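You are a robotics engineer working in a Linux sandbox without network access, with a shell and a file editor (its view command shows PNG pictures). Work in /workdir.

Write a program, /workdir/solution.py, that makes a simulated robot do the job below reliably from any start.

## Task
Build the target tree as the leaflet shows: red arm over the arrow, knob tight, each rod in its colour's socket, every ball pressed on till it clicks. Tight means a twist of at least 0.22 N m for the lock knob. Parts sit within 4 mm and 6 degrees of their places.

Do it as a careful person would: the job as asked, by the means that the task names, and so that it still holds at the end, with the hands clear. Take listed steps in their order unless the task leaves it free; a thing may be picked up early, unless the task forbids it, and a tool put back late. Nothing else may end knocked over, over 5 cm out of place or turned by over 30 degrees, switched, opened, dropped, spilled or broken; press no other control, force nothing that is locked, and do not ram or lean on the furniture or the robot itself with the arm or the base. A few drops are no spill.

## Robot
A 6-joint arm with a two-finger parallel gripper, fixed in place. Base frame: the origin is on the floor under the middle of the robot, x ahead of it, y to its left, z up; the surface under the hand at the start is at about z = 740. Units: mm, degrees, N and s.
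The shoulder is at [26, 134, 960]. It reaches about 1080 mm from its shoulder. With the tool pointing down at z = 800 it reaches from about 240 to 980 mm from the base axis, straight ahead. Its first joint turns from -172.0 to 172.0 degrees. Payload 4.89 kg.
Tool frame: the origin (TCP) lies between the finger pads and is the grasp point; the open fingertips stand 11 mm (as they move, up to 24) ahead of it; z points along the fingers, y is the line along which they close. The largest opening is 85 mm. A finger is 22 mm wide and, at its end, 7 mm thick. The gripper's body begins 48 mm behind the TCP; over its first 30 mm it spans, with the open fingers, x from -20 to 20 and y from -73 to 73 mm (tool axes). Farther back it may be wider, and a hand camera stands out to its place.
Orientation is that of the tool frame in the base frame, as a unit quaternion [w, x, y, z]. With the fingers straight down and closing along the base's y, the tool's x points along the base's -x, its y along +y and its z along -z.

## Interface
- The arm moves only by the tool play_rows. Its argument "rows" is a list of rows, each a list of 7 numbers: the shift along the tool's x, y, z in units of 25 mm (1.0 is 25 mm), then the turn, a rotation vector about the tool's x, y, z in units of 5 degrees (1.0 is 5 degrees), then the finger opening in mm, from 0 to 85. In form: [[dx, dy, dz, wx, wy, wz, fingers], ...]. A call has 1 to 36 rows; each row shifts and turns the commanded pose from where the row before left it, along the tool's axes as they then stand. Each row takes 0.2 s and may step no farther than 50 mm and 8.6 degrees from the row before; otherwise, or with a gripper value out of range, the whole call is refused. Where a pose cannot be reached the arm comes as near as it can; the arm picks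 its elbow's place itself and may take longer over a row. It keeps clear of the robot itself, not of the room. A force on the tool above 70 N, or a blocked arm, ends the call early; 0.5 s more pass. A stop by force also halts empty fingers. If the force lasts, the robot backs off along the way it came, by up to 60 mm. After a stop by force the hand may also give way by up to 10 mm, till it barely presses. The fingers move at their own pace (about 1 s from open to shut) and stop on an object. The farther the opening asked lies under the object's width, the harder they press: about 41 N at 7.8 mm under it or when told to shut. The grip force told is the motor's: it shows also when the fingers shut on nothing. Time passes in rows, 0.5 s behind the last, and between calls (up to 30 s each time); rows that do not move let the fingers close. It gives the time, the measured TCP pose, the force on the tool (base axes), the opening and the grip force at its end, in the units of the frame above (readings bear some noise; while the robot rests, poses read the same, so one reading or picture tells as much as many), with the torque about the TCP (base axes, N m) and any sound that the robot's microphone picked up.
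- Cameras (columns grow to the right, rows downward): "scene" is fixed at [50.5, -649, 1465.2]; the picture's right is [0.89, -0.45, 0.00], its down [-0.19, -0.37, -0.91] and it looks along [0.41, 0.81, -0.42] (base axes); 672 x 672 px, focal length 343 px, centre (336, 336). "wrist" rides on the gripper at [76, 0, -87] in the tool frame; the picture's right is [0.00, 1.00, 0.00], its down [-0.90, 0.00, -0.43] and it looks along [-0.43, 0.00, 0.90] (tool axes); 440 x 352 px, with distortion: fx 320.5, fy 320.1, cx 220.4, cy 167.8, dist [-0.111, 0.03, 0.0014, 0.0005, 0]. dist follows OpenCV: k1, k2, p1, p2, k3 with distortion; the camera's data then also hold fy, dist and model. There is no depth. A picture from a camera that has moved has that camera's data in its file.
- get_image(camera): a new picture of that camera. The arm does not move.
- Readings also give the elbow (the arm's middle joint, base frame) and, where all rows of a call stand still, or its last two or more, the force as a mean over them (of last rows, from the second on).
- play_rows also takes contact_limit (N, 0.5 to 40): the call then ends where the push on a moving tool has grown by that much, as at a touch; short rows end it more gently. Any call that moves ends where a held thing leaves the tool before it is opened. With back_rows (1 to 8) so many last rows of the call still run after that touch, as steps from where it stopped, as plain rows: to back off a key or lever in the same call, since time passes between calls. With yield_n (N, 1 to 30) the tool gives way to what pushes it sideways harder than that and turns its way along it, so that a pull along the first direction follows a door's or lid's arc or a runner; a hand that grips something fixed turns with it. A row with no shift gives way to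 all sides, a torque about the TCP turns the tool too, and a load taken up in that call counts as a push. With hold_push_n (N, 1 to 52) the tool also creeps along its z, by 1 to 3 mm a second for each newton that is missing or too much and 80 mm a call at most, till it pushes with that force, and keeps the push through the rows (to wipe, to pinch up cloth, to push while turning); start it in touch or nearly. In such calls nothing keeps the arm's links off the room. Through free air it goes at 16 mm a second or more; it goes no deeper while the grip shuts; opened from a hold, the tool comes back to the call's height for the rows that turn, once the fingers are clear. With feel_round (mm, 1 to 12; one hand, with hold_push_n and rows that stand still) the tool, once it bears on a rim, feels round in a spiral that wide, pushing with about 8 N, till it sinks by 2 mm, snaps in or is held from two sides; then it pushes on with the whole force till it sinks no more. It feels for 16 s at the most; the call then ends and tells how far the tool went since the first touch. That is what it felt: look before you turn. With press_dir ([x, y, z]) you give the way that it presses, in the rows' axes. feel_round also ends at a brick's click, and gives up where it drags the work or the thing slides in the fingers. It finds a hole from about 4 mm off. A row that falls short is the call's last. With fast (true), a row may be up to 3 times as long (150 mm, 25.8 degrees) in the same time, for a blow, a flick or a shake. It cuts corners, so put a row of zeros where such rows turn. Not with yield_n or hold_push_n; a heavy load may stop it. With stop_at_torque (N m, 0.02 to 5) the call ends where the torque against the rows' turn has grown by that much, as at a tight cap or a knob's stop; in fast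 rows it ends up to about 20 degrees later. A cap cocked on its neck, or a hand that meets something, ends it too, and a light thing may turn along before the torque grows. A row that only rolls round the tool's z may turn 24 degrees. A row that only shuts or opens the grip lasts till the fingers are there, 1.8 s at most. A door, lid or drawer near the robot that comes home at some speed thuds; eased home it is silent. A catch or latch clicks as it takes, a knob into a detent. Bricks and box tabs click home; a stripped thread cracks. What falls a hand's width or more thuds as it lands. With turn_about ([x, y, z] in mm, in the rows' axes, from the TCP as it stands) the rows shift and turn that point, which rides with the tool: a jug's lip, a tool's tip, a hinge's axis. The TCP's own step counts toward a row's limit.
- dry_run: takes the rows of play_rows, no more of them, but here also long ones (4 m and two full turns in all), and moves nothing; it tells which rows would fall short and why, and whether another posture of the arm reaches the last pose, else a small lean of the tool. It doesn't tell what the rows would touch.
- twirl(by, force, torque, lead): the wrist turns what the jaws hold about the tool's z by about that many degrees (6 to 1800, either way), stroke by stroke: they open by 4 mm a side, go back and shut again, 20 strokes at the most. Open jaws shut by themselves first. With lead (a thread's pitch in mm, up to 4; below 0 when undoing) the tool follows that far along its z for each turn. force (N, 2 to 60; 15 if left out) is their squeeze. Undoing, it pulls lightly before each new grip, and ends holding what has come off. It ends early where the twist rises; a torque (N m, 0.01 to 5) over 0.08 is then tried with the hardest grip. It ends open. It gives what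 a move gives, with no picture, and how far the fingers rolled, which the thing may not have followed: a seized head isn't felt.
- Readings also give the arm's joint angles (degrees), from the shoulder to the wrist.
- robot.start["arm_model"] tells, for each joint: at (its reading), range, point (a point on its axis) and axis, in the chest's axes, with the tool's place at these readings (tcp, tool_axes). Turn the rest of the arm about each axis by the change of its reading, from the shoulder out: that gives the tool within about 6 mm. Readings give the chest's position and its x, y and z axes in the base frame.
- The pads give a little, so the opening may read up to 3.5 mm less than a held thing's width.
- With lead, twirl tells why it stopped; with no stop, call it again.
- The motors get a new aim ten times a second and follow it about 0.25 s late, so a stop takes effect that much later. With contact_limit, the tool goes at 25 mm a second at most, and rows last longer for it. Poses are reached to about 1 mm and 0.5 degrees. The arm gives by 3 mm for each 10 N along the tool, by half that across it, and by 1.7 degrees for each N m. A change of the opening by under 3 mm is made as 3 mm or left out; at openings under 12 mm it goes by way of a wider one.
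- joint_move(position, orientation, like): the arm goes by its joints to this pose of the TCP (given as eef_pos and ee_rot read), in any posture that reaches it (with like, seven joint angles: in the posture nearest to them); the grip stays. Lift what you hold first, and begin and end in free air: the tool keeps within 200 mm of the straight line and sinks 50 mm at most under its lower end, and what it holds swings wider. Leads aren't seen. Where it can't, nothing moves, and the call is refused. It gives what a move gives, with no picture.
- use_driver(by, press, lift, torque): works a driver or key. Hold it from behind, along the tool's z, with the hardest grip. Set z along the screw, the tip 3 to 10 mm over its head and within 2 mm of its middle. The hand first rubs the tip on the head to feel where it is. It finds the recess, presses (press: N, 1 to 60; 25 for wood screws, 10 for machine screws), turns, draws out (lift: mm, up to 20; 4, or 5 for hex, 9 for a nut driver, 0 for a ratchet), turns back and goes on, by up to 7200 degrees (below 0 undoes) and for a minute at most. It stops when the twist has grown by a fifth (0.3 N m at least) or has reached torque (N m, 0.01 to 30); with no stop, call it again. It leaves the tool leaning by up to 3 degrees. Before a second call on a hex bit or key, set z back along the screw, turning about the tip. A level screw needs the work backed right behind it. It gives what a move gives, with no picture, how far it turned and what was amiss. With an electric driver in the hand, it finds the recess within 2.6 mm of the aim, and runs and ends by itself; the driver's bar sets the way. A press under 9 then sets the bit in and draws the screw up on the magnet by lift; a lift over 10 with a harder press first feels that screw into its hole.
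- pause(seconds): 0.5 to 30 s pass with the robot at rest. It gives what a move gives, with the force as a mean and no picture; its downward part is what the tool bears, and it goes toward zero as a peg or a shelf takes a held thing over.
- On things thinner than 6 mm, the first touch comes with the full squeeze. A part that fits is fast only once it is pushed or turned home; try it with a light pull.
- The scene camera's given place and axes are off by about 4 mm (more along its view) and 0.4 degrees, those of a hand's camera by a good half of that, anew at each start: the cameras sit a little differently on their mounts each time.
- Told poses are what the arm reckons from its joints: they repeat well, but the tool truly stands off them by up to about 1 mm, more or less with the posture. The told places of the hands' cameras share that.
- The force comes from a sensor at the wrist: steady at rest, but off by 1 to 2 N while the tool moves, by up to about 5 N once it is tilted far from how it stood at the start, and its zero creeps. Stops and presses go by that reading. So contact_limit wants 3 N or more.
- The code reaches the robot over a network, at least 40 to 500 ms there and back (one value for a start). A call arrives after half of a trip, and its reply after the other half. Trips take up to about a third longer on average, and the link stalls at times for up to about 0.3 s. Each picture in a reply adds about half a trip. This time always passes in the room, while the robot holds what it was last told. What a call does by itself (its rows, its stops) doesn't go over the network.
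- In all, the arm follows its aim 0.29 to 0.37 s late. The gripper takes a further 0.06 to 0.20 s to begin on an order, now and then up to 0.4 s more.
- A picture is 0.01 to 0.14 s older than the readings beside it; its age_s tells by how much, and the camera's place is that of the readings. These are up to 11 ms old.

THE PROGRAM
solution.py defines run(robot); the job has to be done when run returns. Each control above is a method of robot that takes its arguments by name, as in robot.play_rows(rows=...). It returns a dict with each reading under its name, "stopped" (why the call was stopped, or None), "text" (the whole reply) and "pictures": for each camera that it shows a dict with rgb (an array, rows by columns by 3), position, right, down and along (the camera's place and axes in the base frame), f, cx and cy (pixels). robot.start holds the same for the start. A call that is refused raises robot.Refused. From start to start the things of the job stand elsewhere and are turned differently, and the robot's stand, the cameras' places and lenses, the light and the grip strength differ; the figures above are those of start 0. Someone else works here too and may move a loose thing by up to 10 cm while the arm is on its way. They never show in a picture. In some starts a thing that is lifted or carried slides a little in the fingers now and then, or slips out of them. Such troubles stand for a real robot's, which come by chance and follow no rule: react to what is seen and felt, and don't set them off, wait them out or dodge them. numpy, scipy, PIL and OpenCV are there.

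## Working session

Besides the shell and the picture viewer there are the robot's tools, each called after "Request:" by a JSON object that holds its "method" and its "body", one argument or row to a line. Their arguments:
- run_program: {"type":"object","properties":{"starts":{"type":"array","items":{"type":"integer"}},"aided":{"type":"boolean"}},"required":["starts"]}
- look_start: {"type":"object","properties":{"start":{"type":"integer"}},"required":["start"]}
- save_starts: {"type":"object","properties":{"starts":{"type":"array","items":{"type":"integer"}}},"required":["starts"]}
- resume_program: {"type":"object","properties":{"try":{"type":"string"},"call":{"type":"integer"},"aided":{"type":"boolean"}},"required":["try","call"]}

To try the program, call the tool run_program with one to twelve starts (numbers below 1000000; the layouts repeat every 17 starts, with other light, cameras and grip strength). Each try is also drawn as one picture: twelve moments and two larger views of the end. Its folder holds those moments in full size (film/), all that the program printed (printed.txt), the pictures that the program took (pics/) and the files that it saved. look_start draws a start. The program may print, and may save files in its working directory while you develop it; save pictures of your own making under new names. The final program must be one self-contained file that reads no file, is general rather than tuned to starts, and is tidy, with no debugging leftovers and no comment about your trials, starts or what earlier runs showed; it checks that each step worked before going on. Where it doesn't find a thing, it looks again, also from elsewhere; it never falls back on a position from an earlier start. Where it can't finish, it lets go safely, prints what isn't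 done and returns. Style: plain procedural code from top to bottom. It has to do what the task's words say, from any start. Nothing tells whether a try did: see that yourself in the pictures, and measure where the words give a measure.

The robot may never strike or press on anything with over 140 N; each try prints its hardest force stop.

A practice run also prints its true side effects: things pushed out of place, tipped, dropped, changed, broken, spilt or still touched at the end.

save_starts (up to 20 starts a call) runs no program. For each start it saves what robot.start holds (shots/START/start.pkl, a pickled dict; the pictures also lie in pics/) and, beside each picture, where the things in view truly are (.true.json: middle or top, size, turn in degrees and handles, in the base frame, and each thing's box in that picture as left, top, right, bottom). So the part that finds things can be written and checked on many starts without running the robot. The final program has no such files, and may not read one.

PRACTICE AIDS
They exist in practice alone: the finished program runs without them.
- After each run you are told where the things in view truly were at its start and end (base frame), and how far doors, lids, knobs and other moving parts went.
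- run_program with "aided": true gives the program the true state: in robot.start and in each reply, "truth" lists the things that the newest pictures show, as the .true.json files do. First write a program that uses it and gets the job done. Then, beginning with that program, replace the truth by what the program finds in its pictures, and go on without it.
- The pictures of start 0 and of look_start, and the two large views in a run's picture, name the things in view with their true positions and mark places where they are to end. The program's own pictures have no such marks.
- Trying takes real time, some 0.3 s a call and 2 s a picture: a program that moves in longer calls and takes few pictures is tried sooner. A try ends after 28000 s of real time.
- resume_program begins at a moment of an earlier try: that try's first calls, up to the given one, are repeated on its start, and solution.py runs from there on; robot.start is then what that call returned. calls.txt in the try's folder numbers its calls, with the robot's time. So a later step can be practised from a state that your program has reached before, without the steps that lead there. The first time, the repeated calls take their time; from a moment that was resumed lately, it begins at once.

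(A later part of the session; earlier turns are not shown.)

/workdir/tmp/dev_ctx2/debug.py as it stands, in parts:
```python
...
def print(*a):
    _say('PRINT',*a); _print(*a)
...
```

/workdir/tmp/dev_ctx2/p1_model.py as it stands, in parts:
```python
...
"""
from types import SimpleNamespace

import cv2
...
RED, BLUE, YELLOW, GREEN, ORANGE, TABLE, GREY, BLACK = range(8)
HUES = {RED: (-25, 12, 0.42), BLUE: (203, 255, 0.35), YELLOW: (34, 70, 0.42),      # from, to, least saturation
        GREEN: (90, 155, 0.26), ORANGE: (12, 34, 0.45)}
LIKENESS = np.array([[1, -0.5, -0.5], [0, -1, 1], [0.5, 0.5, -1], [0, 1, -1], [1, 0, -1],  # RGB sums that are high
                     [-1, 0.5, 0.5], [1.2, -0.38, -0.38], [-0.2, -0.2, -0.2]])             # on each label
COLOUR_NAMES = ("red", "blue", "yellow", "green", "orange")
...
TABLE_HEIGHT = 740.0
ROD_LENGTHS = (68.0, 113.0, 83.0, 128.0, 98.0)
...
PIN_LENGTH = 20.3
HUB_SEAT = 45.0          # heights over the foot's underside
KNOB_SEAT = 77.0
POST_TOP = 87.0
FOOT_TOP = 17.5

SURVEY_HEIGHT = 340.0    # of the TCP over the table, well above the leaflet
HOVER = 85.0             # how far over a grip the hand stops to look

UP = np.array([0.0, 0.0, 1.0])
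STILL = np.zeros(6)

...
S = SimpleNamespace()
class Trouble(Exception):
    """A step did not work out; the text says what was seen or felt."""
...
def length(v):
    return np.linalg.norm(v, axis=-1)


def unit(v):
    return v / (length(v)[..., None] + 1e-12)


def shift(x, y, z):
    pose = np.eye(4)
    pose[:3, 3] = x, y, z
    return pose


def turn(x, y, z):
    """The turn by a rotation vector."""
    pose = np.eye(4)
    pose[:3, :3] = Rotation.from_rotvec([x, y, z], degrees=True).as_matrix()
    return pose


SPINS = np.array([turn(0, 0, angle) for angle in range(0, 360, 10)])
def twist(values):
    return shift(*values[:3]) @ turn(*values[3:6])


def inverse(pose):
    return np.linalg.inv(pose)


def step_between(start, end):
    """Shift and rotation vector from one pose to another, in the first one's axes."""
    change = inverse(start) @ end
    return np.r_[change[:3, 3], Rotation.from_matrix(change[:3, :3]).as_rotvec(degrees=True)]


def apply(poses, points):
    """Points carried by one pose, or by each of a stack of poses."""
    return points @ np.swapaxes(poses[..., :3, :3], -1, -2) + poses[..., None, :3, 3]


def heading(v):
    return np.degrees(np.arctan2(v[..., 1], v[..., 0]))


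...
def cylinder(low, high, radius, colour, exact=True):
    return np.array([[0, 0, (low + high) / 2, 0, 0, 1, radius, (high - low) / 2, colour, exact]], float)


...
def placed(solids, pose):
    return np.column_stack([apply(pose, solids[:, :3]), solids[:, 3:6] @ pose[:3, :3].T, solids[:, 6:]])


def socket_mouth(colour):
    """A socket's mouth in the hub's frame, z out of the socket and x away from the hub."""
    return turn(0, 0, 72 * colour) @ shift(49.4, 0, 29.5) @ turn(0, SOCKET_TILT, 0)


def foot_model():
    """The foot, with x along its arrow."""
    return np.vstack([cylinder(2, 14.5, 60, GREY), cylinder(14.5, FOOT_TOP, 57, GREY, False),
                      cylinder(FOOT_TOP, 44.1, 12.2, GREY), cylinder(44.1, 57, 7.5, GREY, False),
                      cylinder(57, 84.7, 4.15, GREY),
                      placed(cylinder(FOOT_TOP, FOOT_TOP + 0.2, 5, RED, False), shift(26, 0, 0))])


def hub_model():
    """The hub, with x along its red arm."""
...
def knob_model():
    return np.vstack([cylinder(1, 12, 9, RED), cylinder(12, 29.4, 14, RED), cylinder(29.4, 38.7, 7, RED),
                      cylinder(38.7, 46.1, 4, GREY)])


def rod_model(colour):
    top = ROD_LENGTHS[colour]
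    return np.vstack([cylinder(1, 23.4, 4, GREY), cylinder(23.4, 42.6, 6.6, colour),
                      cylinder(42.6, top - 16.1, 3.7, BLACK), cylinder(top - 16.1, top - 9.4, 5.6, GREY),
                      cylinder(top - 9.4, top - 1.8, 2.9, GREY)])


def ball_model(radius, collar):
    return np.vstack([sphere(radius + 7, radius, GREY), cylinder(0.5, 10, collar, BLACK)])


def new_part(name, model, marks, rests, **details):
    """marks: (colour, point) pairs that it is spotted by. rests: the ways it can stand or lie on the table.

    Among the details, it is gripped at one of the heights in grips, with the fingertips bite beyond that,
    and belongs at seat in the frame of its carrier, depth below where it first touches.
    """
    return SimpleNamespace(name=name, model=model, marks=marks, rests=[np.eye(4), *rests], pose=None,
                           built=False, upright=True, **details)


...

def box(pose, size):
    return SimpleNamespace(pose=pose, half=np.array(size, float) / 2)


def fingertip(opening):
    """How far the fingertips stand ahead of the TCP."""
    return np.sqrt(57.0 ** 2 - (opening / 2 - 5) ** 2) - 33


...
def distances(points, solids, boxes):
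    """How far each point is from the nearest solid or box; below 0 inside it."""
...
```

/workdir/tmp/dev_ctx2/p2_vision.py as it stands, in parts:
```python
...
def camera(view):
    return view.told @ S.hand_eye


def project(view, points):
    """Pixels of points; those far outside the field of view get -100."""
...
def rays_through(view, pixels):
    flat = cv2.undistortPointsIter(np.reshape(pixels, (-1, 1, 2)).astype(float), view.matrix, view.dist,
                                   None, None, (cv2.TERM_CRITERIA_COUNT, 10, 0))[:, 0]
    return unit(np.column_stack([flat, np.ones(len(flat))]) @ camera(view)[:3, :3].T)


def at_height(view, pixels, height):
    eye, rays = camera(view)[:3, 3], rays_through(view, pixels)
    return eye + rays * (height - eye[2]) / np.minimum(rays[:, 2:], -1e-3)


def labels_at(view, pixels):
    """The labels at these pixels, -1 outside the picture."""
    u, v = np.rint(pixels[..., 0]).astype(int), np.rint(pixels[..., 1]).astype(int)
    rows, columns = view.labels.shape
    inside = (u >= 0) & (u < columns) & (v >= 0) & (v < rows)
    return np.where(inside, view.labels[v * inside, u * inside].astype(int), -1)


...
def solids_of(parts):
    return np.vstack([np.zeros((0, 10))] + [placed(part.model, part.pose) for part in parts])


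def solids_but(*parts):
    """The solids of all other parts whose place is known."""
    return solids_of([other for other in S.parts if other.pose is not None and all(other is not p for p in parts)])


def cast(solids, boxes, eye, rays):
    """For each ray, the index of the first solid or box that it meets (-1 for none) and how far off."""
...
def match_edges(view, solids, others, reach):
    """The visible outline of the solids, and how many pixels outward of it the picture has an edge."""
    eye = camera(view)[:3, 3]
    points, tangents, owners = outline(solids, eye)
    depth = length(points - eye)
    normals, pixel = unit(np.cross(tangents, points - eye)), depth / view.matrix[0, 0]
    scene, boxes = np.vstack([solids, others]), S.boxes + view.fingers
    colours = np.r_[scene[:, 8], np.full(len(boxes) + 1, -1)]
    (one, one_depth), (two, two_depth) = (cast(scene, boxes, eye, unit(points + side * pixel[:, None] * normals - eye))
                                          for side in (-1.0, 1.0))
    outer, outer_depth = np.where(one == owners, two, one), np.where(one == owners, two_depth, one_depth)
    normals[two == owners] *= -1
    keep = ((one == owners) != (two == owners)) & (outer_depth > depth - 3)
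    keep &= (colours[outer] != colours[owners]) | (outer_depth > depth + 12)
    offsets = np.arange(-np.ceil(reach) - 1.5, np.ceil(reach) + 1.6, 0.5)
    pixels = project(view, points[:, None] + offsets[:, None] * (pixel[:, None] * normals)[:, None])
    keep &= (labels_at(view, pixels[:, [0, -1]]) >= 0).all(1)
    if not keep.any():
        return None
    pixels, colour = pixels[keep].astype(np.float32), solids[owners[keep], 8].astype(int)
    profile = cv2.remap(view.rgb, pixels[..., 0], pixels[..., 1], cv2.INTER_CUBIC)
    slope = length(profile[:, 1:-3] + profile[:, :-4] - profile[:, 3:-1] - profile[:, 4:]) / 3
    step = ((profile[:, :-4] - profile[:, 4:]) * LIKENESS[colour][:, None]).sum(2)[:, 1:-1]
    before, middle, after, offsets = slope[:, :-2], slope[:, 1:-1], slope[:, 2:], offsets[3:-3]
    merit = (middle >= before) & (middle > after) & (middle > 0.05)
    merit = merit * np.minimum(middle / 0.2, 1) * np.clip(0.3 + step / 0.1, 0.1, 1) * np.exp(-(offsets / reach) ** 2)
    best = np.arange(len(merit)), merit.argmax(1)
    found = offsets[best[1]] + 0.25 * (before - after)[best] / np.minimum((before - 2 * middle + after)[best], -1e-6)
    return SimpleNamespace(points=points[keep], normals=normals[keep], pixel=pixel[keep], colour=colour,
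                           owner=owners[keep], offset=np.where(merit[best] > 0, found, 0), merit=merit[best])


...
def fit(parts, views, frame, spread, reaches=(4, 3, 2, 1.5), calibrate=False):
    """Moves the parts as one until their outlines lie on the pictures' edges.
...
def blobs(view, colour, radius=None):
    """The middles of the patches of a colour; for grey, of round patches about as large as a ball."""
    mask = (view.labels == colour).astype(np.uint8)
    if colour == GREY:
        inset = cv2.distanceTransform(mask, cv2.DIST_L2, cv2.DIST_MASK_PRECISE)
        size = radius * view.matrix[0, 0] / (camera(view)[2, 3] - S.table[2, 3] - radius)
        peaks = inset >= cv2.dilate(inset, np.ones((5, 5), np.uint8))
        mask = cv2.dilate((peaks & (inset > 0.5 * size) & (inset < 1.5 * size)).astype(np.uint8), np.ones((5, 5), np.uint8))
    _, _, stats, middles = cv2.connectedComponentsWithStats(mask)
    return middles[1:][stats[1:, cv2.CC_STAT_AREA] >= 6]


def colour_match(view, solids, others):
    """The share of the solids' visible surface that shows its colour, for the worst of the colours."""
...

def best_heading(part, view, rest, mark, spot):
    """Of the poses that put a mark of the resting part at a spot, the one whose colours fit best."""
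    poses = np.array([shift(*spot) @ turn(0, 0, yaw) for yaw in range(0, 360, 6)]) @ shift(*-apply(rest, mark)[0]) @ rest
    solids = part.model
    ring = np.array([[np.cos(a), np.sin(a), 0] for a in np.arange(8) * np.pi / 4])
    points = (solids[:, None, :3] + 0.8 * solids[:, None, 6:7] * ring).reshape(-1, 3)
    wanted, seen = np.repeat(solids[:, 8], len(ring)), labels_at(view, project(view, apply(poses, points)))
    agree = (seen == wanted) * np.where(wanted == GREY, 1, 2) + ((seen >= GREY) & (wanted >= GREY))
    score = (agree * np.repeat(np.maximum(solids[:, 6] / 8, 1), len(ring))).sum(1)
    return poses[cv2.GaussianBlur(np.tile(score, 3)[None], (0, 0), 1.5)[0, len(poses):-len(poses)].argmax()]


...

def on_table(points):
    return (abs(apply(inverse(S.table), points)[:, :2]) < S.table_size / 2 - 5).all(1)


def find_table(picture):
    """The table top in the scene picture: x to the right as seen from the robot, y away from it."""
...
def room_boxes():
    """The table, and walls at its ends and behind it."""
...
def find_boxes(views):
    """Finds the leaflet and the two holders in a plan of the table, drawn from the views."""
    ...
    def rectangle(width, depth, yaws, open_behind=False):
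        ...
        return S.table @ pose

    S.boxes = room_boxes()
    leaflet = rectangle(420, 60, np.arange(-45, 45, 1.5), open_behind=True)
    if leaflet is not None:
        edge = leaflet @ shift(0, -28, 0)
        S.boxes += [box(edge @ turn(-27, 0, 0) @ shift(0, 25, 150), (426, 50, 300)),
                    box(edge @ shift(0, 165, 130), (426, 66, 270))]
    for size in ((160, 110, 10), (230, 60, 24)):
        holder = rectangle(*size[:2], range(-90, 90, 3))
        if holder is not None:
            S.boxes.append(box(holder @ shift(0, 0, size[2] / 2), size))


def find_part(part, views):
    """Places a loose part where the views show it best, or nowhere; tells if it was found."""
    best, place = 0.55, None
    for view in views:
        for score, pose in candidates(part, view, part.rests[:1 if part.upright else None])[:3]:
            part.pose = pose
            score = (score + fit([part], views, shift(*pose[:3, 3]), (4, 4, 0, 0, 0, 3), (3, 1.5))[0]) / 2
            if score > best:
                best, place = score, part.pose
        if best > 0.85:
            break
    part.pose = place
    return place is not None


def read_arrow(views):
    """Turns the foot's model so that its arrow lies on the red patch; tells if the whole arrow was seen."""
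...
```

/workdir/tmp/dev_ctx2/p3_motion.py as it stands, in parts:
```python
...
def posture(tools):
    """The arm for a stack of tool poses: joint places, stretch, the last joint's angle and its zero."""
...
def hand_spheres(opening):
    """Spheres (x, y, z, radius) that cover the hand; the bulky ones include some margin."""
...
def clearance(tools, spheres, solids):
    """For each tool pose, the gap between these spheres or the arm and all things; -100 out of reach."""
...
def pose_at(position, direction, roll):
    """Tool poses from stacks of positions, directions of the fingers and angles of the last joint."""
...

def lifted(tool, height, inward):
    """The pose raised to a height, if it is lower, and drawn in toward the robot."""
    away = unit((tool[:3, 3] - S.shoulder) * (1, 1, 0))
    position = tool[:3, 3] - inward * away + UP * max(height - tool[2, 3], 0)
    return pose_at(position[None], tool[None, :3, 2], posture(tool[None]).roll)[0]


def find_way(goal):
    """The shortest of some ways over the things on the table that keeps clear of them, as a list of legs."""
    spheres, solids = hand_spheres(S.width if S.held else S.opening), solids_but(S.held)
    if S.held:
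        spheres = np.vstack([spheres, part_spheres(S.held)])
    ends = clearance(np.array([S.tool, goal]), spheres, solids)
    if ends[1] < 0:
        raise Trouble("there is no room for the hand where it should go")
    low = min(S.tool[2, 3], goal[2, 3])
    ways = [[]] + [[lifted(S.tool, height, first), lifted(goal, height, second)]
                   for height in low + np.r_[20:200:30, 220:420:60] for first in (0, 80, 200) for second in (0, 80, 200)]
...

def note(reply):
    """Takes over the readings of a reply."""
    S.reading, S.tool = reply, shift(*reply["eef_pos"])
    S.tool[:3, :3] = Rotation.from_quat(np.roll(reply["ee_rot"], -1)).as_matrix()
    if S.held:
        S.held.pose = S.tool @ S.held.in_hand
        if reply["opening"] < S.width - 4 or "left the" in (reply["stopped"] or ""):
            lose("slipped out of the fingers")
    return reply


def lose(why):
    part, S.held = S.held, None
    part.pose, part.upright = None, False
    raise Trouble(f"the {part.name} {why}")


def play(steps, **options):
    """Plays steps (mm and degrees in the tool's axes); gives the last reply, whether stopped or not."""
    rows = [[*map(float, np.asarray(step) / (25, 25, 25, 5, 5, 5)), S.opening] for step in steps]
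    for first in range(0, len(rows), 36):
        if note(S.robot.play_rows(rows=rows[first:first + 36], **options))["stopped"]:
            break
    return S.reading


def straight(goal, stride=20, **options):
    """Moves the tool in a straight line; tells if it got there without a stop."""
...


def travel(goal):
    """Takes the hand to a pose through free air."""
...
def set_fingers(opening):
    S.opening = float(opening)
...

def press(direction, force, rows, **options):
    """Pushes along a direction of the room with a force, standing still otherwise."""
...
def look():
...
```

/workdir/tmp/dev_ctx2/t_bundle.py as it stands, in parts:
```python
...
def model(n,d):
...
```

View /workdir/tmp/m.png

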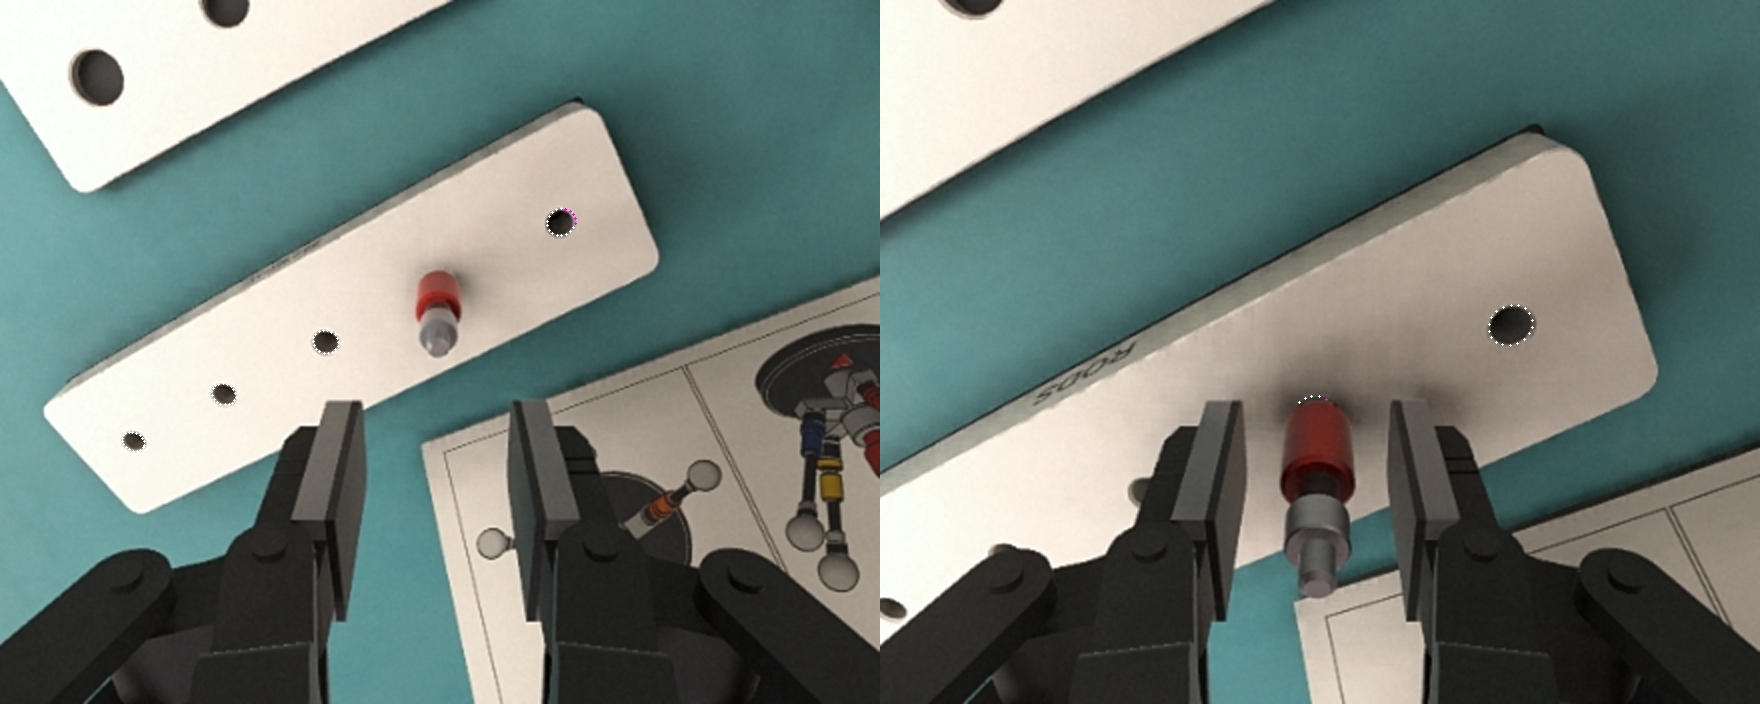

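```bash
cd /workdir; python3 - <<'E'
s=open('dev/p1_model.py').read()
s=s.replace('''[-1, 0.5, 0.5], [1.2, -0.38, -0.38], [-0.2, -0.2, -0.2]])             # on each label''','''[-1, 0.5, 0.5], [0, 0, 0], [-0.2, -0.2, -0.2]])                       # on each label''')
s=s.replace('''from types import SimpleNamespace
''','''from itertools import product
from types import SimpleNamespace
''')
s=s.replace('''FOOT_TOP = 17.5
''','''FOOT_TOP = 17.5
HOLES = range(-90, 91, 45)      # along the rod holder
''')
s=s.replace('''HOVER = 85.0             # how far over a grip the hand stops to look
''','''HOVER = 85.0             # how far over a grip the hand stops to look
KNOB_TORQUE = 0.3        # N m, with some margin over what counts as tight
ATTEMPTS = 10            # for each part
''')
a=s.index('def new_part('); b=s.index('def box(')
s=s[:a]+'''def new_part(name, kind, model, marks=(), stands_at=0, **details):
    """marks: (colour, point) pairs that it is spotted by. stands_at: how far over the table it stands at first.

    Among the details, it is best gripped at one of the heights in grips, with the fingertips bite
    beyond that, and the fingers then stand apart by something within widths.
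    """
    return SimpleNamespace(name=name, kind=kind, model=model, marks=marks, stands_at=stands_at, pose=None,
                           built=False, clicked=False, **details)


def new_seat(carrier, pose, depth):
    """A place for a part in the frame of its carrier, depth below where the two first touch."""
    return SimpleNamespace(carrier=carrier, pose=pose, depth=depth)


def place_of(seat):
    return seat.carrier.pose @ seat.pose


def new_ball(name, radius, collar, carrier, height):
    return new_part(name, "ball", ball_model(radius, collar), [(GREY, (0, 0, radius + 7))], widths=(2 * radius,),
                    grips=(radius + 7,), bite=radius + 2.5, seat=new_seat(carrier, shift(0, 0, height), 8))


def new_rod(colour):
    top = ROD_LENGTHS[colour]
    lowest = max(top - 51, 39)
    return new_part(COLOUR_NAMES[colour] + " rod", "rod", rod_model(colour), [(colour, (0, 0, 33))], 4, widths=(8, 14),
                    grips=(lowest, lowest + 4, *np.arange(top - 12, 30, -12)), bite=12,
                    seat=new_seat(S.hub, socket_mouth(colour) @ shift(0, 0, -PIN_LENGTH), PIN_LENGTH))


def new_parts():
    holes = np.vstack([placed(cylinder(24, 24.1, 4.35, BLACK), shift(x, 0, 0)) for x in HOLES])
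    S.holder = new_part("rod holder", "holder", holes)
    S.foot = new_part("foot", "foot", foot_model(), [(RED, (26, 0, FOOT_TOP))])
    S.hub = new_part("hub", "hub", hub_model(), [(colour, socket_mouth(colour)[:3] @ (0, 0, -3, 1)) for colour in HUES],
                     widths=(32,), grips=(24,), bite=10, seat=new_seat(S.foot, shift(0, 0, HUB_SEAT), POST_TOP - HUB_SEAT))
    S.knob = new_part("lock knob", "knob", knob_model(), [(RED, (0, 0, 22))], widths=(28,), grips=(21,), bite=10,
                      seat=new_seat(S.foot, shift(0, 0, KNOB_SEAT), POST_TOP - KNOB_SEAT))
    large_ball = new_ball("large ball", 17, 8.5, S.knob, 40)
    colours = np.argsort(ROD_LENGTHS)
    rods = [new_rod(colour) for colour in colours]
    balls = [new_ball("ball for the " + rod.name, 12.5, 7, rod, ROD_LENGTHS[colour] - 8) for rod, colour in zip(rods, colours)]
    S.parts = [S.foot, S.hub, S.knob, large_ball, *rods[::-1], *balls]      # in the order of the leaflet
    S.foot.built = True


'''+s[b:]
open('dev/p1_model.py','w').write(s)

s=open('dev/p2_vision.py').read()
s=s.replace('''    colours = np.r_[scene[:, 8], np.full(len(boxes) + 1, -1)]
    (one''','''    colours = np.r_[scene[:, 8], TABLE, np.full(len(boxes), -1)].astype(int)
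    (one''')
s=s.replace('''    pixels, colour = pixels[keep].astype(np.float32), solids[owners[keep], 8].astype(int)
''','''    pixels, colour, behind = pixels[keep].astype(np.float32), colours[owners[keep]], colours[outer[keep]]
    contrast = np.where(((colour == GREY) & (behind >= 0))[:, None], -LIKENESS[behind], LIKENESS[colour])
''')
s=s.replace('''    step = ((profile[:, :-4] - profile[:, 4:]) * LIKENESS[colour][:, None]).sum(2)[:, 1:-1]
''','''    step = ((profile[:, :-4] - profile[:, 4:]) * contrast[:, None]).sum(2)[:, 1:-1]
    step[~contrast.any(1)] = 0.04       # grey on grey may be lighter or darker
''')
a=s.index('def best_heading('); b=s.index('def on_table(')
s=s[:a]+'''def colour_scores(part, views, poses):
    """For each pose, how well points all over the part fall on their colours."""
    ring = np.array([[np.cos(a), np.sin(a), 0] for a in np.arange(8) * np.pi / 4])
    solids = np.vstack([part.model + np.pad(end * part.model[:, 3:6] * part.model[:, 7:8], ((0, 0), (0, 7)))
                        for end in (-0.6, 0.6)])
    points = apply(poses, (solids[:, None, :3] + 0.8 * solids[:, None, 6:7] * ring).reshape(-1, 3))
    wanted, weights = np.repeat(solids[:, 8], len(ring)), np.repeat(np.maximum(solids[:, 6] / 8, 1), len(ring))
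    scores = 0
    for view in views:
        seen = labels_at(view, project(view, points))
        scores += ((seen == wanted) * np.where(wanted == GREY, 1, 2) + ((seen >= GREY) & (wanted >= GREY))) @ weights
    return scores


def candidates(part, view):
    """Where a picture may show the part standing: (how well it fits, pose) pairs, the best first."""
    found, eye, others = [], camera(view)[:3, 3], solids_but(part)
    boxes = S.boxes + view.fingers
    colours = np.r_[others[:, 8], np.full(len(boxes) + 1, -1)]
    for colour, mark in part.marks:
        middles = blobs(view, colour, part.model[0, 6])
        if not len(middles):
            continue
        spots = at_height(view, middles, TABLE_HEIGHT + part.stands_at + mark[2])
        hit, depth = cast(others, boxes, eye, unit(spots - eye))
        free = (depth > length(spots - eye) - 3) & (colours[hit] != colour)
        for spot in spots[free & (distances(spots, others, S.boxes) > 3) & on_table(spots)]:
            poses = shift(*spot) @ np.array([turn(0, 0, yaw) for yaw in range(0, 360, 6)]) @ inverse(shift(*mark))
            scores = np.tile(colour_scores(part, [view], poses), 3)
            part.pose = poses[cv2.GaussianBlur(scores[None], (0, 0), 1.5)[0, len(poses):-len(poses)].argmax()]
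            if colour_match(view, solids_of([part]), others) < 0.1:
                continue
            share, count = fit([part], [view], shift(*spot), (6, 6, 0, 0, 0, 8), (7, 5, 3, 1.5))
            if count >= 25:
                found.append((share * min(colour_match(view, solids_of([part]), others) / 0.6, 1), part.pose))
        if any(score > 0.75 for score, _ in found):
            break
    return sorted(found, key=lambda pair: -pair[0])


def sightings(part, views):
    """Where patches of the part's colour lie that no known part accounts for; those that most views agree on first."""
    colour, others = part.marks[0][0], solids_but(part)
    alike, lines = others[others[:, 8] == colour], []
    for view in views:
        eye, middles = camera(view)[:3, 3], blobs(view, colour, part.model[0, 6])
        if len(middles):
            rays = rays_through(view, middles)
            known = (length(np.cross(rays[:, None], alike[:, :3] - eye)) < alike[:, 6] + 3).any(1)
            ends = eye + rays * cast(others[:0], S.boxes + view.fingers, eye, rays)[1][:, None]
            lines += [(view, eye, ray) for ray in rays[~known & on_table(ends) & (ends[:, 2] < TABLE_HEIGHT + 26)]]
    found, heights = [], np.arange(4, 220, 2.0)
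    for view, eye, ray in lines:
        points = eye + np.outer((TABLE_HEIGHT + heights - eye[2]) / ray[2], ray)
        support = sum(np.exp(-(length(np.cross(points - start, way)) / 4) ** 2) for other, start, way in lines
                      if other is not view) - abs(heights - 12) / 300
        found.append((support.max(), points[support.argmax()]))
    spots = []
    for _, spot in sorted(found, key=lambda pair: -pair[0]):
        if all(length(spot - other) > 25 for other in spots):
            spots.append(spot)
    return spots


def find_fallen(part, views, spot):
    """Fits a part that may lie in any way, with its first mark near a spot; tells how well it fits."""
    turns = np.array([turn(0, 0, way) @ turn(0, tilt, 0) for tilt in range(0, 50 if part is S.hub else 181, 8)
                      for way in np.linspace(0, 360, int(45 * np.sin(np.radians(tilt))) + 1, endpoint=False)])
    if part is S.hub:
        turns = (turns[:, None] @ SPINS).reshape(-1, 4, 4)
    poses = shift(*spot) @ turns @ inverse(shift(*part.marks[0][1]))
    poses = poses[apply(poses, part.model[:, :3])[..., 2].min(1) > TABLE_HEIGHT - 5]
    scores, best, place = colour_scores(part, views, poses), 0.0, None
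    for _ in range(6):
        part.pose = start = poses[scores.argmax()]
        share = fit([part], views, shift(*spot), (4, 4, 4, 6, 6, 6), (8, 6, 4, 3, 2, 1.5))[0]
        share *= min(np.median([colour_match(view, solids_of([part]), solids_but(part)) for view in views]) / 0.5, 1)
        if share > best:
            best, place = share, part.pose
        scores[length((poses - start)[:, :3, :3].reshape(-1, 9)) < 0.3] = -1
    part.pose = place
    return best


'''+s[b:]
s=s.replace('''    for size in ((160, 110, 10), (230, 60, 24)):
        holder = rectangle(*size[:2], range(-90, 90, 3))
        if holder is not None:
            S.boxes.append(box(holder @ shift(0, 0, size[2] / 2), size))
''','''    for size in ((160, 110, 10), (230, 60, 24)):
        holder = rectangle(*size[:2], range(-90, 90, 3))
        if holder is not None:
            S.boxes.append(box(holder @ shift(0, 0, size[2] / 2), size))
    S.holder.pose = holder
''')
s=s.replace('''candidates(part, view, part.rests[:1 if part.upright else None])[:3]''','''candidates(part, view)[:3]''')
s=s.replace('''"""Places a loose part where the views show it best, or nowhere; tells if it was found."""''','''"""Places a standing part where the views show it best, or nowhere; tells if it was found."""''')
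s=s.replace('''camera(view)[2, 3] - S.table[2, 3] - radius''','''camera(view)[2, 3] - TABLE_HEIGHT - radius''')
open('dev/p2_vision.py','w').write(s)

s=open('dev/p3_motion.py').read()
a=s.index('def note('); b=s.index('def play(')
s=s[:a]+'''def note(reply):
    """Takes over the readings of a reply, and notices a click or the loss of the held part."""
    S.reading, S.tool = reply, shift(*reply["eef_pos"])
    S.tool[:3, :3] = Rotation.from_quat(np.roll(reply["ee_rot"], -1)).as_matrix()
    part = S.held
    if part:
        part.pose = S.tool @ part.in_hand
        part.clicked |= "snap" in reply["text"]
        if reply["opening"] < part.widths[0] - 5 or "left the tool" in (reply["stopped"] or ""):
            S.held, part.pose, S.spilt = None, None, True
            raise Trouble(f"the {part.name} slipped out of the fingers")
    return reply


'''+s[b:]
s=s.replace('''hand_spheres(S.width if S.held else S.opening), solids_but(S.held)''','''hand_spheres(S.reading["opening"] if S.held else S.opening), solids_but(S.held)''')
open('dev/p3_motion.py','w').write(s)
E
cat > dev/p4_job.py <<'E'


# ---------------------------------------------------------------- looking

def tree():
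    return [part for part in S.parts if part.built]


def shows(part, view, share):
    """Whether a fit with this share of its outline on edges, and the colours, bear the part out."""
    return share * min(colour_match(view, solids_of([part]), solids_but(part)) / 0.5, 1) > 0.4


def survey(again):
    """Pictures of the whole table from high above; with again, from other places than before."""
    S.opening = S.opening if S.held else 85.0
    width, depth = S.table_size
    columns = np.linspace(-1, 1, 4 + again % 2) * (width / 2 - 200)
    views = []
    for y, xs in ((60 + 40 * (again % 3), columns), (290 - 30 * (again % 3), columns[::-1])):
        for x in xs:
            tool = S.table @ shift(x, y - depth / 2, SURVEY_HEIGHT) @ turn(0, 0, (-90, -60, -120)[again % 3]) @ turn(180, 0, 0)
            while not posture(tool[None]).stretch[0] < 790:
                tool = shift(*-10 * outward(tool[:3, 3])) @ tool
            travel(tool)
            views.append(look())
    return views


def look_round(spot, height):
    """Close pictures of a spot from three sides, each from as nearly straight above as there is room for."""
    views = []
    for roll in (-75, 0, 75):
        places = np.array([spot + (height + 20 * (roll != 0) + up) * UP - back * outward(spot)
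                           for up, back in product(range(0, 200, 25), range(0, 200, 15))])
        places = places[np.argsort(length(places - spot - height * UP))]
        tools = pose_at(places, spot - places, np.full(len(places), roll))
        roomy = clearance(tools, hand_spheres(S.opening), solids_but(S.held)) > 8
        travel(tools[(roomy & (posture(tools).stretch < 795)).argmax()])
        views.append(look())
    return views


def find_all(views):
    """Places the boxes, the tree and the standing parts by the views."""
    find_boxes(views)
    loose = [part for part in S.parts if not part.built]
    for part in loose:
        part.pose = None
    find_tree(views)
    for part in sorted(loose, key=lambda part: part.kind == "ball"):
        find_part(part, views)


def find_tree(views):
    """Finds the foot with all that is built on it. If the views do not show it, it keeps its place."""
    parts = tree()
    if len(parts) == 1:
        known = S.foot.pose
        if not find_part(S.foot, views):
            S.foot.pose = known
        return
    base = S.hub.pose @ shift(0, 0, -HUB_SEAT)
    relative = [inverse(base) @ part.pose for part in parts]
    whole = new_part("tree", "tree", placed(solids_of(parts), inverse(base)),
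                     [(colour, point + HUB_SEAT * UP) for colour, point in S.hub.marks])
    for part in parts:
        part.pose = None
    base = whole.pose if find_part(whole, views) else base
    for part, pose in zip(parts, relative):
        part.pose = base @ pose


def calibrate():
    """Measures where the wrist camera truly sits on the hand, by the hub as seen from three sides."""
    views = look_round(S.hub.pose[:3, 3], 100)
    if fit([S.hub], views, S.hub.pose, (5, 5, 0, 0, 0, 5), (12, 8, 6, 4, 3, 2, 1.5, 1.5), calibrate=True)[0] < 0.7:
        S.hand_eye = np.eye(4)
        raise Trouble("the hub is not where it was seen")
    S.calibrated = True


def measure_foot():
    views = look_round(S.foot.pose[:3, 3], 150)
    if fit([S.foot], views, S.foot.pose, (4, 4, 0, 0, 0, 0), (8, 5, 3, 2, 1.5))[0] < 0.5 or not read_arrow(views):
        raise Trouble("the foot is not where it was seen")


def examine(part, spot):
    """Looks closely at a spot for a part that may lie in any way; tells if it is there."""
    views = look_round(spot, 80)
    near = [other for other in sightings(part, views) if length(other - spot) < 60]
    return find_fallen(part, views, min(near, key=lambda other: length(other - spot), default=spot)) > 0.5


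def locate(part, again):
    """Looks the table over, and measures what is needed before the part can be taken."""
    views = survey(again)
    find_all(views)
    if not S.calibrated and S.hub.pose is not None:
        calibrate()
        find_all(views)
    if S.foot.pose is None:
        raise Trouble("the foot is not to be seen")
    if not S.hub.built:
        measure_foot()
    if part.pose is None and not any(examine(part, spot) for spot in sightings(part, views)[:4]):
        part.pose = None
        raise Trouble(f"the {part.name} is not to be seen")


def follow_carrier(seat, view):
    """Measures the tree or the holder that bears a seat, in a close picture."""
    if seat.carrier is S.holder:
        if fit([S.holder], [view], place_of(seat), (1.5, 1.5, 0, 0, 0, 1), (5, 3, 2, 1.5))[0] < 0.3:
            raise Trouble("the rod holder is not where it was")
        return
    parts, level = tree(), shift(0, 0, TABLE_HEIGHT - S.foot.pose[2, 3])
    for part in parts:
        part.pose = level @ part.pose
    spread, reaches = ((2, 2, 0.3, 0, 0, 1.5), (7, 5, 3, 2, 1.5)) if S.hub.built else ((1, 1, 0.3, 0, 0, 0), (3, 2, 1.5))
    if fit(parts, [view], S.foot.pose, spread, reaches)[0] < 0.4:
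        raise Trouble("the tree is not where it was")
    if seat.carrier.kind == "rod":      # it has some play in its socket
        fit([seat.carrier], [view], seat.carrier.pose @ shift(0, 0, 10), (0, 0, 0, 0.5, 0.5, 0))


def follow_held(view):
    """Measures how the held part sits in the fingers. It counts as having slid where that fits clearly better."""
    part, pads = S.held, S.tool @ shift(*S.pinch)
    part.pose = gripped = S.tool @ part.as_gripped
    best = fit([part], [view], pads, (0.5, 0.5, 0.5, 0.3, 1, 1))[0] + 0.1
    place = part.pose
    for x, z, pivot in product((-5, 0, 5), (-3, 1, 5, 9, 13), (-8, 0, 8)) if best < 0.9 else ():
        part.pose = pads @ twist((x, 0, z, 0, pivot, 0)) @ inverse(pads) @ gripped
        share = fit([part], [view], pads, (3, 0.5, 3, 0.3, 3, 2), (6, 4, 3, 2, 1.5))[0]
        if share > best:
            best, place, part.as_gripped = share, part.pose, inverse(S.tool) @ part.pose
    part.pose, part.in_hand = place, inverse(S.tool) @ place


# ---------------------------------------------------------------- picking up

def spin_costs(pose, hold, away, opening, solids):
    """How awkward each spin of a hold about a part's axis is, going in and out along a direction."""
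    tools = pose @ SPINS @ hold
    gaps = np.where(tools[:, 2, 2] < 0.05, 100.0, 0.0)
    for back in (0, 15, 35, 60, HOVER):
        left = gaps > 2
        gaps[left] = np.minimum(gaps[left], clearance(shift(*away * back) @ tools[left], hand_spheres(opening), solids) + back / 30)
    arm = posture(tools)
    costs = np.maximum(10 - gaps, 0) ** 2 / 8 + (arm.roll / 100) ** 2 + np.maximum(arm.stretch - 770, 0) / 10
    return np.where(gaps > 2, costs, np.inf)


def seat_costs(part, seat, hold):
    place = place_of(seat)
    costs = spin_costs(place, hold, place[:3, 2], part.widths[-1] + 10, solids_but(part))
    if seat is S.knob.seat:     # it is turned about the tool's axis, for which the last joint needs room
        costs += np.maximum(posture(place @ SPINS @ hold).roll + 110, 0) / 10 if hold[2, 2] < -0.99 else np.inf
    return costs


def way_out(part):
    """The direction in which a part comes free of where it is."""
    return part.pose[:3, 2] if part.pose[2, 2] > 0.8 else UP


def plan_grasp(part, seat):
    """The grasp that best suits both picking the part up and setting it on a seat, if there is any."""
    options = []
    for (rank, height), lean, bite in product(enumerate(part.grips), range(-90, 91, 10), np.arange(part.bite, -4, -1.5)):
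        sine, cosine = np.sin(np.radians(abs(lean))), np.cos(np.radians(lean))
        if (bite * sine + 11 * cosine if part.kind == "rod" and sine > 0.7 else bite) > 3.9:
            options += [(abs(lean) / 4 + 2 * min(rank, 2) + (part.bite - bite) + (16 - spare), height, lean, bite, spare)
                        for spare in (16, 8)]
    best, grasp = np.inf, None
    for cost, height, lean, bite, spare in sorted(options):
        if cost >= best:
            break
        pinch = np.array([0, 0, fingertip(part.widths[-1]) - bite])
        hold = shift(0, 0, height) @ turn(180, 0, 0) @ turn(0, lean, 0) @ shift(*-pinch)
        costs = cost + spin_costs(part.pose, hold, way_out(part), part.widths[-1] + spare, solids_but())
        if costs.min() < best:
            costs += seat_costs(part, seat, hold) if seat is S.hub.seat else seat_costs(part, seat, hold).min()
        if costs.min() < best:
            best = costs.min()
            grasp = SimpleNamespace(hold=SPINS[costs.argmin()] @ hold, height=height, pinch=pinch, opening=part.widths[-1] + spare)
    return grasp


def grip(part, grasp):
    """Closes the fingers on a part, making sure from above and from close by that it is there."""
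    def tool(back):
        return shift(*back * way_out(part)) @ part.pose @ grasp.hold

    S.opening = float(grasp.opening)
    travel(tool(HOVER))
    views = []
    for reaches in ((8, 5, 3, 2, 1.5), (5, 3, 2, 1.5)):
        views.append(look())
        share = fit([part], views, shift(*(part.pose @ (0, 0, grasp.height, 1))[:3]), (3, 3, 0, 0, 0, 3), reaches)[0]
        if not shows(part, views[-1], share):
            raise Trouble(f"the {part.name} is not where it was seen")
        if len(views) == 1:
            straight(tool(HOVER - 8))
        if not straight(tool(0), contact_limit=8) and length(step_between(S.tool, tool(0))[:3]) > 2.5:
            raise Trouble(f"the hand touched something on its way to the {part.name}")
    if not part.widths[0] - 3.5 < set_fingers(0) < part.widths[-1] + 1.5:
        set_fingers(grasp.opening)
        S.spilt = True
        raise Trouble(f"the fingers did not get the {part.name} properly")
    S.held, S.pinch, part.in_hand, part.clicked = part, grasp.pinch, inverse(S.tool) @ part.pose, False
    part.as_gripped = shift(0, -(part.in_hand @ (0, 0, grasp.height, 1))[1], 0) @ part.in_hand
    follow_held(look())


def lift(part):
    if not straight(shift(*40 * way_out(part)) @ S.tool, stride=10, contact_limit=12):
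        release(part)
        raise Trouble(f"the {part.name} does not come free")


def take(part):
    """Gets the part into the hand, fit for mounting. One that lies badly for that is stood up elsewhere first."""
    if S.spilt and not examine(part, (part.pose @ (*part.marks[0][1], 1))[:3]):
        raise Trouble(f"the {part.name} is not where it was seen")
    grasp = plan_grasp(part, part.seat)
    if grasp is None:
        seat = resting_seat(part)
        grasp = plan_grasp(part, seat)
        if grasp is not None:
            grip(part, grasp)
            lift(part)
            stand(part, seat)
            grasp = plan_grasp(part, part.seat)
    if grasp is None:
        raise Trouble(f"the {part.name} cannot be gripped where it is")
    grip(part, grasp)
    if not engaged(part, part.seat):
        lift(part)


# ---------------------------------------------------------------- setting down

def height_over(part, seat):
    return (inverse(place_of(seat)) @ part.pose)[2, 3]


def engaged(part, seat):
    """Whether the part has got past the rim of its seat."""
    off = step_between(place_of(seat), part.pose)
    return length(off[:2]) < 6 and off[2] < seat.depth - {"knob": 1.5, "ball": 3.5}.get(part.kind, 6)


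def line_up(part, seat):
    """Brings the held part just over a seat, measuring both in the same pictures; gives its pose when seated."""
    costs = seat_costs(part, seat, inverse(part.in_hand))
    spin = np.eye(4) if seat is S.hub.seat else SPINS[costs.argmin()]
    if costs.min() == np.inf:
        raise Trouble(f"there is no room to set the {part.name} down as it is held")

    def hover(gap):
        return place_of(seat) @ spin @ shift(0, 0, seat.depth + gap) @ inverse(part.in_hand)

    travel(hover(35))
    for count in range(5):
        view = look()
        follow_held(view)
        if seat.depth:
            follow_carrier(seat, view)
        off = step_between(hover(6) @ part.in_hand, part.pose)
        if count and length(off[:2]) < 0.8 and length(off[3:5]) < 1.5:
            break
        if not straight(hover(6), contact_limit=8):
            draw_back(place_of(seat), 20)
            raise Trouble(f"the {part.name} touched something on its way to its seat")
    return place_of(seat) @ spin


def lower(part, seat):
    """Lowers the part along the seat's axis till it touches."""
    straight(shift(*-(height_over(part, seat) + 6) * place_of(seat)[:3, 2]) @ S.tool, stride=2, contact_limit=4)


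def draw_back(place, distance):
    straight(shift(*distance * place[:3, 2]) @ S.tool, stride=10)


def engage(part, seat):
    """Sets the held part on its post or stud, or into its hole."""
    for attempt in range(3):
        seated = line_up(part, seat)
        straight(seated @ shift(0, 0, -4) @ inverse(part.in_hand), stride=2, contact_limit=4)
        if not engaged(part, seat):
            press(-seated[:3, 2], 6, 6)
        if not engaged(part, seat) and attempt:
            press(-seated[:3, 2], 8, 4, feel_round=3)
        if engaged(part, seat):
            return
        draw_back(seated, 15)
    raise Trouble(f"the {part.name} did not find its seat")


def push_home(part, seat):
    """Pushes a hub or a rod down as far as it goes, gently."""
    for _ in range(4):
        if height_over(part, seat) > 2:
            lower(part, seat)
        before = height_over(part, seat)
        press(-place_of(seat)[:3, 2], 8, 6)
        if height_over(part, seat) < 2 or before - height_over(part, seat) < 1:
            return


def release(part):
    """Takes the push off and opens the fingers."""
    press(-part.pose[:3, 2], 1.5, 6)
    S.held = None
    set_fingers(part.widths[-1] + 10)


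def resting_seat(part):
    """A free place to stand a part: a hole of the holder for a rod, else a clear spot on the table close by."""
    if part.kind == "rod":
        carrier, spots, boxes = S.holder, [(x, 0, part.stands_at) for x in HOLES], []
    else:
        x, y = S.table_size / 2 - 90
        carrier, boxes = SimpleNamespace(pose=S.table), S.boxes[1:]
        spots = list(product(np.arange(-x, x, 25), np.arange(-y, y, 25), [0]))
    if carrier.pose is None:
        raise Trouble("the rod holder is not to be seen")
    points = apply(carrier.pose, np.array(spots))
    room = np.minimum(distances(points + 30 * UP, solids_but(part), boxes), 110)
    reach = length((points - S.shoulder)[:, :2])
    costs = length(points - part.pose[:3, 3]) / 6 - room + np.maximum(abs(reach - 600) - 150, 0) / 4 + 1e3 * (room < 20)
    return new_seat(carrier, shift(*spots[costs.argmin()]), PIN_LENGTH * (part.kind == "rod"))


def stand(part, seat):
    """Stands the held part in a hole of the holder or on the table."""
    if seat.depth:
        engage(part, seat)
        push_home(part, seat)
    else:
        line_up(part, seat)
        lower(part, seat)
    place = place_of(seat) if seat.depth else shift(*part.pose[:2, 3], TABLE_HEIGHT) @ turn(0, 0, heading(part.pose[:3, 0]))
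    release(part)
    part.pose = place
    draw_back(place, 60)


# ---------------------------------------------------------------- mounting

def tighten(knob):
    """Turns the knob onto its thread while pushing lightly, then twirls it tight."""
    room, down = min(160 - posture(S.tool[None]).roll[0], 280), -knob.in_hand[:3, 2]
    play([np.r_[0, 0, 0, 8 * down]] * int(room / 8), hold_push_n=6, press_dir=down.tolist(),
         turn_about=knob.in_hand[:3, 3].tolist(), stop_at_torque=KNOB_TORQUE)
    height = TABLE_HEIGHT + POST_TOP - 4 + knob.grips[0] + fingertip(knob.widths[0]) - knob.bite
    release(knob)
    straight(pose_at(np.r_[S.foot.pose[:2, 3], height][None], -UP[None], posture(S.tool[None]).roll)[0])
    for _ in range(4):
        reply = note(S.robot.twirl(by=1440, force=15, lead=1.25, torque=KNOB_TORQUE))
        if reply["stopped"]:
            break
    S.opening = reply["opening"]
    if "twist" not in (reply["stopped"] or ""):
        knob.pose, S.spilt = None, True
        raise Trouble("the knob did not get tight")


def in_place(part, view):
    """Whether a picture shows a mounted part on its seat. If so, it is placed by that picture."""
    known = part.pose
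    spread = {"hub": (0.3, 0.3, 0.3, 0, 0, 3), "rod": (0, 0, 1, 0.5, 0.5, 0)}.get(part.kind, (0.3, 0.3, 1, 0, 0, 0))
    share = fit([part], [view], known @ shift(0, 0, 10), spread)[0]
    off = step_between(place_of(part.seat), part.pose)
    if shows(part, view, share) and length(off[:3]) < 3 and (part is not S.hub or abs(off[5]) < 5):
        part.pose = part.pose @ shift(0, 0, -off[2])
        return True
    part.pose = known
    return False


def inspect(parts):
    """Looks at the tree from several sides till each of these parts has been seen in its place."""
    for height in (130, 190):
        for view in look_round(S.foot.pose[:3, 3] + 100 * UP, height):
            follow_carrier(S.hub.seat, view)
            parts = [part for part in parts if not in_place(part, view)]
        if not parts:
            return
    for part in parts:
        part.built, part.pose, S.spilt = False, None, True
    raise Trouble("not seen on the tree: " + ", ".join(part.name for part in parts))


def mount(part):
    seat = part.seat
    if not engaged(part, seat):
        engage(part, seat)
    if part.kind == "knob":
        tighten(part)
    else:
        for force in (12, 18, 26, 34) if part.kind == "ball" else ():
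            if not part.clicked:
                press(-place_of(seat)[:3, 2], force, 8)
        if part.kind != "ball":
            push_home(part, seat)
        if not (part.clicked if part.kind == "ball" else height_over(part, seat) < 6):
            draw_back(place_of(seat), seat.depth + 15)
            raise Trouble(f"the {part.name} did not go home")
        release(part)
    part.pose, part.built = place_of(seat), True
    draw_back(part.pose, 60)
    if part.kind == "rod":      # its weight leans it outward in its socket
        part.pose = part.pose @ shift(0, 0, 10) @ turn(0, 1, 0) @ shift(0, 0, -10)
    view = look()
    follow_carrier(seat, view)
    if not in_place(part, view):
        inspect([part])


# ---------------------------------------------------------------- the job

def begin(robot):
    vars(S).clear()
    S.robot, S.held, S.opening, S.gain, S.hand_eye = robot, None, 85.0, None, np.eye(4)
    S.calibrated = S.spilt = False
    S.shoulder = np.add(robot.start["chest position"], robot.start["arm_model"]["point"][0])
    note(robot.start)
    new_parts()
    find_table(robot.start["pictures"]["scene"])
    S.boxes = room_boxes()
    straight(shift(0, 0, max(TABLE_HEIGHT + SURVEY_HEIGHT - S.tool[2, 3], 0)) @ S.tool, stride=40)


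def succeeds(step, *arguments):
    """Does a step. If it fails, says why and lifts the hand off whatever it is at."""
    try:
        step(*arguments)
        return True
    except (Trouble, S.robot.Refused) as trouble:
        print(trouble)
    try:
        straight(shift(0, 0, 40) @ S.tool, stride=8, contact_limit=15)
    except (Trouble, S.robot.Refused) as trouble:
        print(trouble)
    return False


def advance(failures):
    """Does the next step of the leaflet, or the last look. After a failure, it first looks where things are now."""
    part = next((part for part in S.parts if not part.built), None)
    if part is None:
        if failures:
            find_tree(survey(failures))
        inspect(S.parts[1:])
        S.done = True
        return
    if S.held and failures % 3:
        find_tree(look_round(S.foot.pose[:3, 3], 260) if failures < 3 else survey(failures))
        if not S.hub.built:
            measure_foot()
    else:
        if S.held:
            stand(part, resting_seat(part))
        if failures or part.pose is None:
            locate(part, failures)
        take(part)
    mount(part)


def lay_down(part):
    """Lowers the held part onto a clear spot of the table, just as it is held, and lets go."""
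    part.kind = "loose"
    spot = place_of(resting_seat(part))[:3, 3]
    travel(shift(*(spot + 100 * UP - part.pose[:3, 3])) @ S.tool)
    straight(shift(0, 0, -110) @ S.tool, stride=4, contact_limit=4)
    release(part)


def run(robot):
    begin(robot)
    S.done, failures, most = False, 0, 0
    while not S.done and failures < ATTEMPTS:
        succeeds(advance, failures)
        failures = 0 if len(tree()) > most else failures + 1
        most = max(most, len(tree()))
    if S.held and not succeeds(lambda: stand(S.held, resting_seat(S.held))) and S.held:
        succeeds(lay_down, S.held)
    succeeds(straight, shift(0, 0, 60) @ S.tool)
    if not S.done:
        print("Not done:", ", ".join(part.name for part in S.parts if not part.built) or "the last look at the tree")
E
python3 - <<'E'
s=open('/workdir/dev/p3_motion.py').read()
s=s.replace('''def lifted(tool, height, inward):
    """The pose raised to a height, if it is lower, and drawn in toward the robot."""
    away = unit((tool[:3, 3] - S.shoulder) * (1, 1, 0))
    position = tool[:3, 3] - inward * away + UP''','''def outward(point):
    return unit((point - S.shoulder) * (1, 1, 0))


def lifted(tool, height, inward):
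    """The pose raised to a height, if it is lower, and drawn in toward the robot."""
    position = tool[:3, 3] - inward * outward(tool[:3, 3]) + UP''')
open('/workdir/dev/p3_motion.py','w').write(s)
E
cat dev/t_find.py dev/t_plan.py dev/data.py
```

```text
exec(open('/workdir/dev/lib.py').read())
HE=pickle.load(open('/workdir/tmp/he2.pkl','rb')); cal=int(sys.argv[1])
for s,st,log,tr in logs():
    S.gain=None; S.hand_eye=HE[s] if cal else np.eye(4); t0=time.time()
    vs=[make_view(l[1],tool_of(l[2]),l[2]['opening']) for l in log if l[0]=='survey']
    find_table(st['pictures']['scene']); new_parts(); find_boxes(vs); t1=time.time()
    TP,TB=truth_parts(tr); out=[]
    lf=[t for t in tr if 'leaflet' in t['name']][0]
    e=step_between(shift(*lf['centre'][:2],740)@turn(0,0,lf['yaw'])@shift(0,165-96.5,130),S.boxes[5].pose); out.append('leaf %.0f %.0f %.0f'%(e[0],e[1],e[5]))
    for b in S.boxes[6:]:
        t=[q for q in TB if q.half[2]==b.half[2]][0]; out.append('%.0f/%.0f'%(length((t.pose-b.pose)[:2,3]),(step_between(t.pose,b.pose)[5]+90)%180-90))
    for p in S.parts:
        sc=[(round(q,2),min(length((t.pose-po)[:3,3]) for t in TP if t.name==p.name)<9) for v in vs for q,po in candidates(p,v,p.rests[:1])] if len(sys.argv)>2 else []
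        if not find_part(p,vs): out.append(p.name+' MISSING'); continue
        t=min((t for t in TP if t.name==p.name),key=lambda t:length((t.pose-p.pose)[:3,3])); e=step_between(t.pose,p.pose)
        out.append('%s %.0f'%(p.name[:2],length(e[:3]))+('/%.0f'%e[5] if p.name in('foot','hub') else '')+('(%.2f|%.2f)'%(max([q for q,ok in sc if ok],default=0),max([q for q,ok in sc if not ok],default=0)) if sc else ''))
    v=[make_view(l[1],tool_of(l[2]),l[2]['opening']) for l in log if 'foot' in l[0]]; fit([S.foot],v,S.foot.pose,(3,3,0,0,0,0)); t=[t for t in TP if t.name=='foot'][0]
    for k in (v,v,vs): out.append('%d %.1f'%(read_arrow(k),step_between(t.pose,S.foot.pose)[5]))
    print(s,' '.join(out),'t %.1f %.1f'%(t1-t0,time.time()-t1),flush=True)
exec(open('/workdir/dev/lib.py').read())
HE=pickle.load(open('/workdir/tmp/he2.pkl','rb'))
for s,st,log,tr in logs():
    if len(sys.argv)>1 and str(s) not in sys.argv[1:]: continue
    S.gain=None; S.hand_eye=HE[s]; S.held=None; S.shoulder=np.array([60,0,960.])
    vs=[make_view(l[1],tool_of(l[2]),l[2]['opening']) for l in log if l[0]=='survey']
    find_table(st['pictures']['scene']); new_parts(); find_boxes(vs)
    TP,TB=truth_parts(tr); S.tool=tool_of(log[7][2]); out=[]; t0=time.time()
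    assert abs(posture(S.tool[None]).roll[0]-log[7][2]['joint angles'][6])<1 and length(posture(S.tool[None]).joints[0,4]-log[7][2]['elbow'])<140
    for p in S.parts:
        t=[t for t in TP if t.name==p.name.replace('lock ','').split(' for')[0]][0]; TP=[q for q in TP if q is not t]; p.pose=t.pose
    for p in S.parts[1:]:
        try:
            g=plan_grasp(p); S.opening=p.widths[-1]+16; w=find_way(shift(0,0,HOVER)@p.pose@g)
            S.tool=shift(0,0,40)@p.pose@g; S.held=p; p.in_hand=inverse(g); S.opening=0; S.width=p.widths[-1]
            c=seat_costs(p,g); sp=SPINS[c.argmin()] if p is not S.hub else np.eye(4)
            w2=find_way(seat_of(p)@sp@shift(0,0,p.depth+35)@g)
            out.append('%s:%.0f,%.0f,c%.0f,h%.0f'%(p.name[:2],np.degrees(np.arccos(-g[2,2])),g[2,3],c.min(),max(l[:,2,3].max() for l in w2)-740))
        except Trouble as e: out.append(str(e))
        p.pose=seat_of(p)@sp; S.held=None; S.tool=p.pose@shift(0,0,60)@g
    print(s,' '.join(out),'%.0fs'%(time.time()-t0),flush=True)
import pickle,glob,numpy as np
def logs():
    for f in sorted(glob.glob('/workdir/runs/01[12]_start*/log.pkl')):
        st,log=pickle.load(open(f,'rb')); allt={}
        for tr in [st['truth']]+[l[3] for l in log]:
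            for t in tr: allt[(t['name'],tuple(np.round(np.array(t['centre'])/20)))]=t
        yield int(f.split('start')[1].split('/')[0]),st,log,list(allt.values())
```

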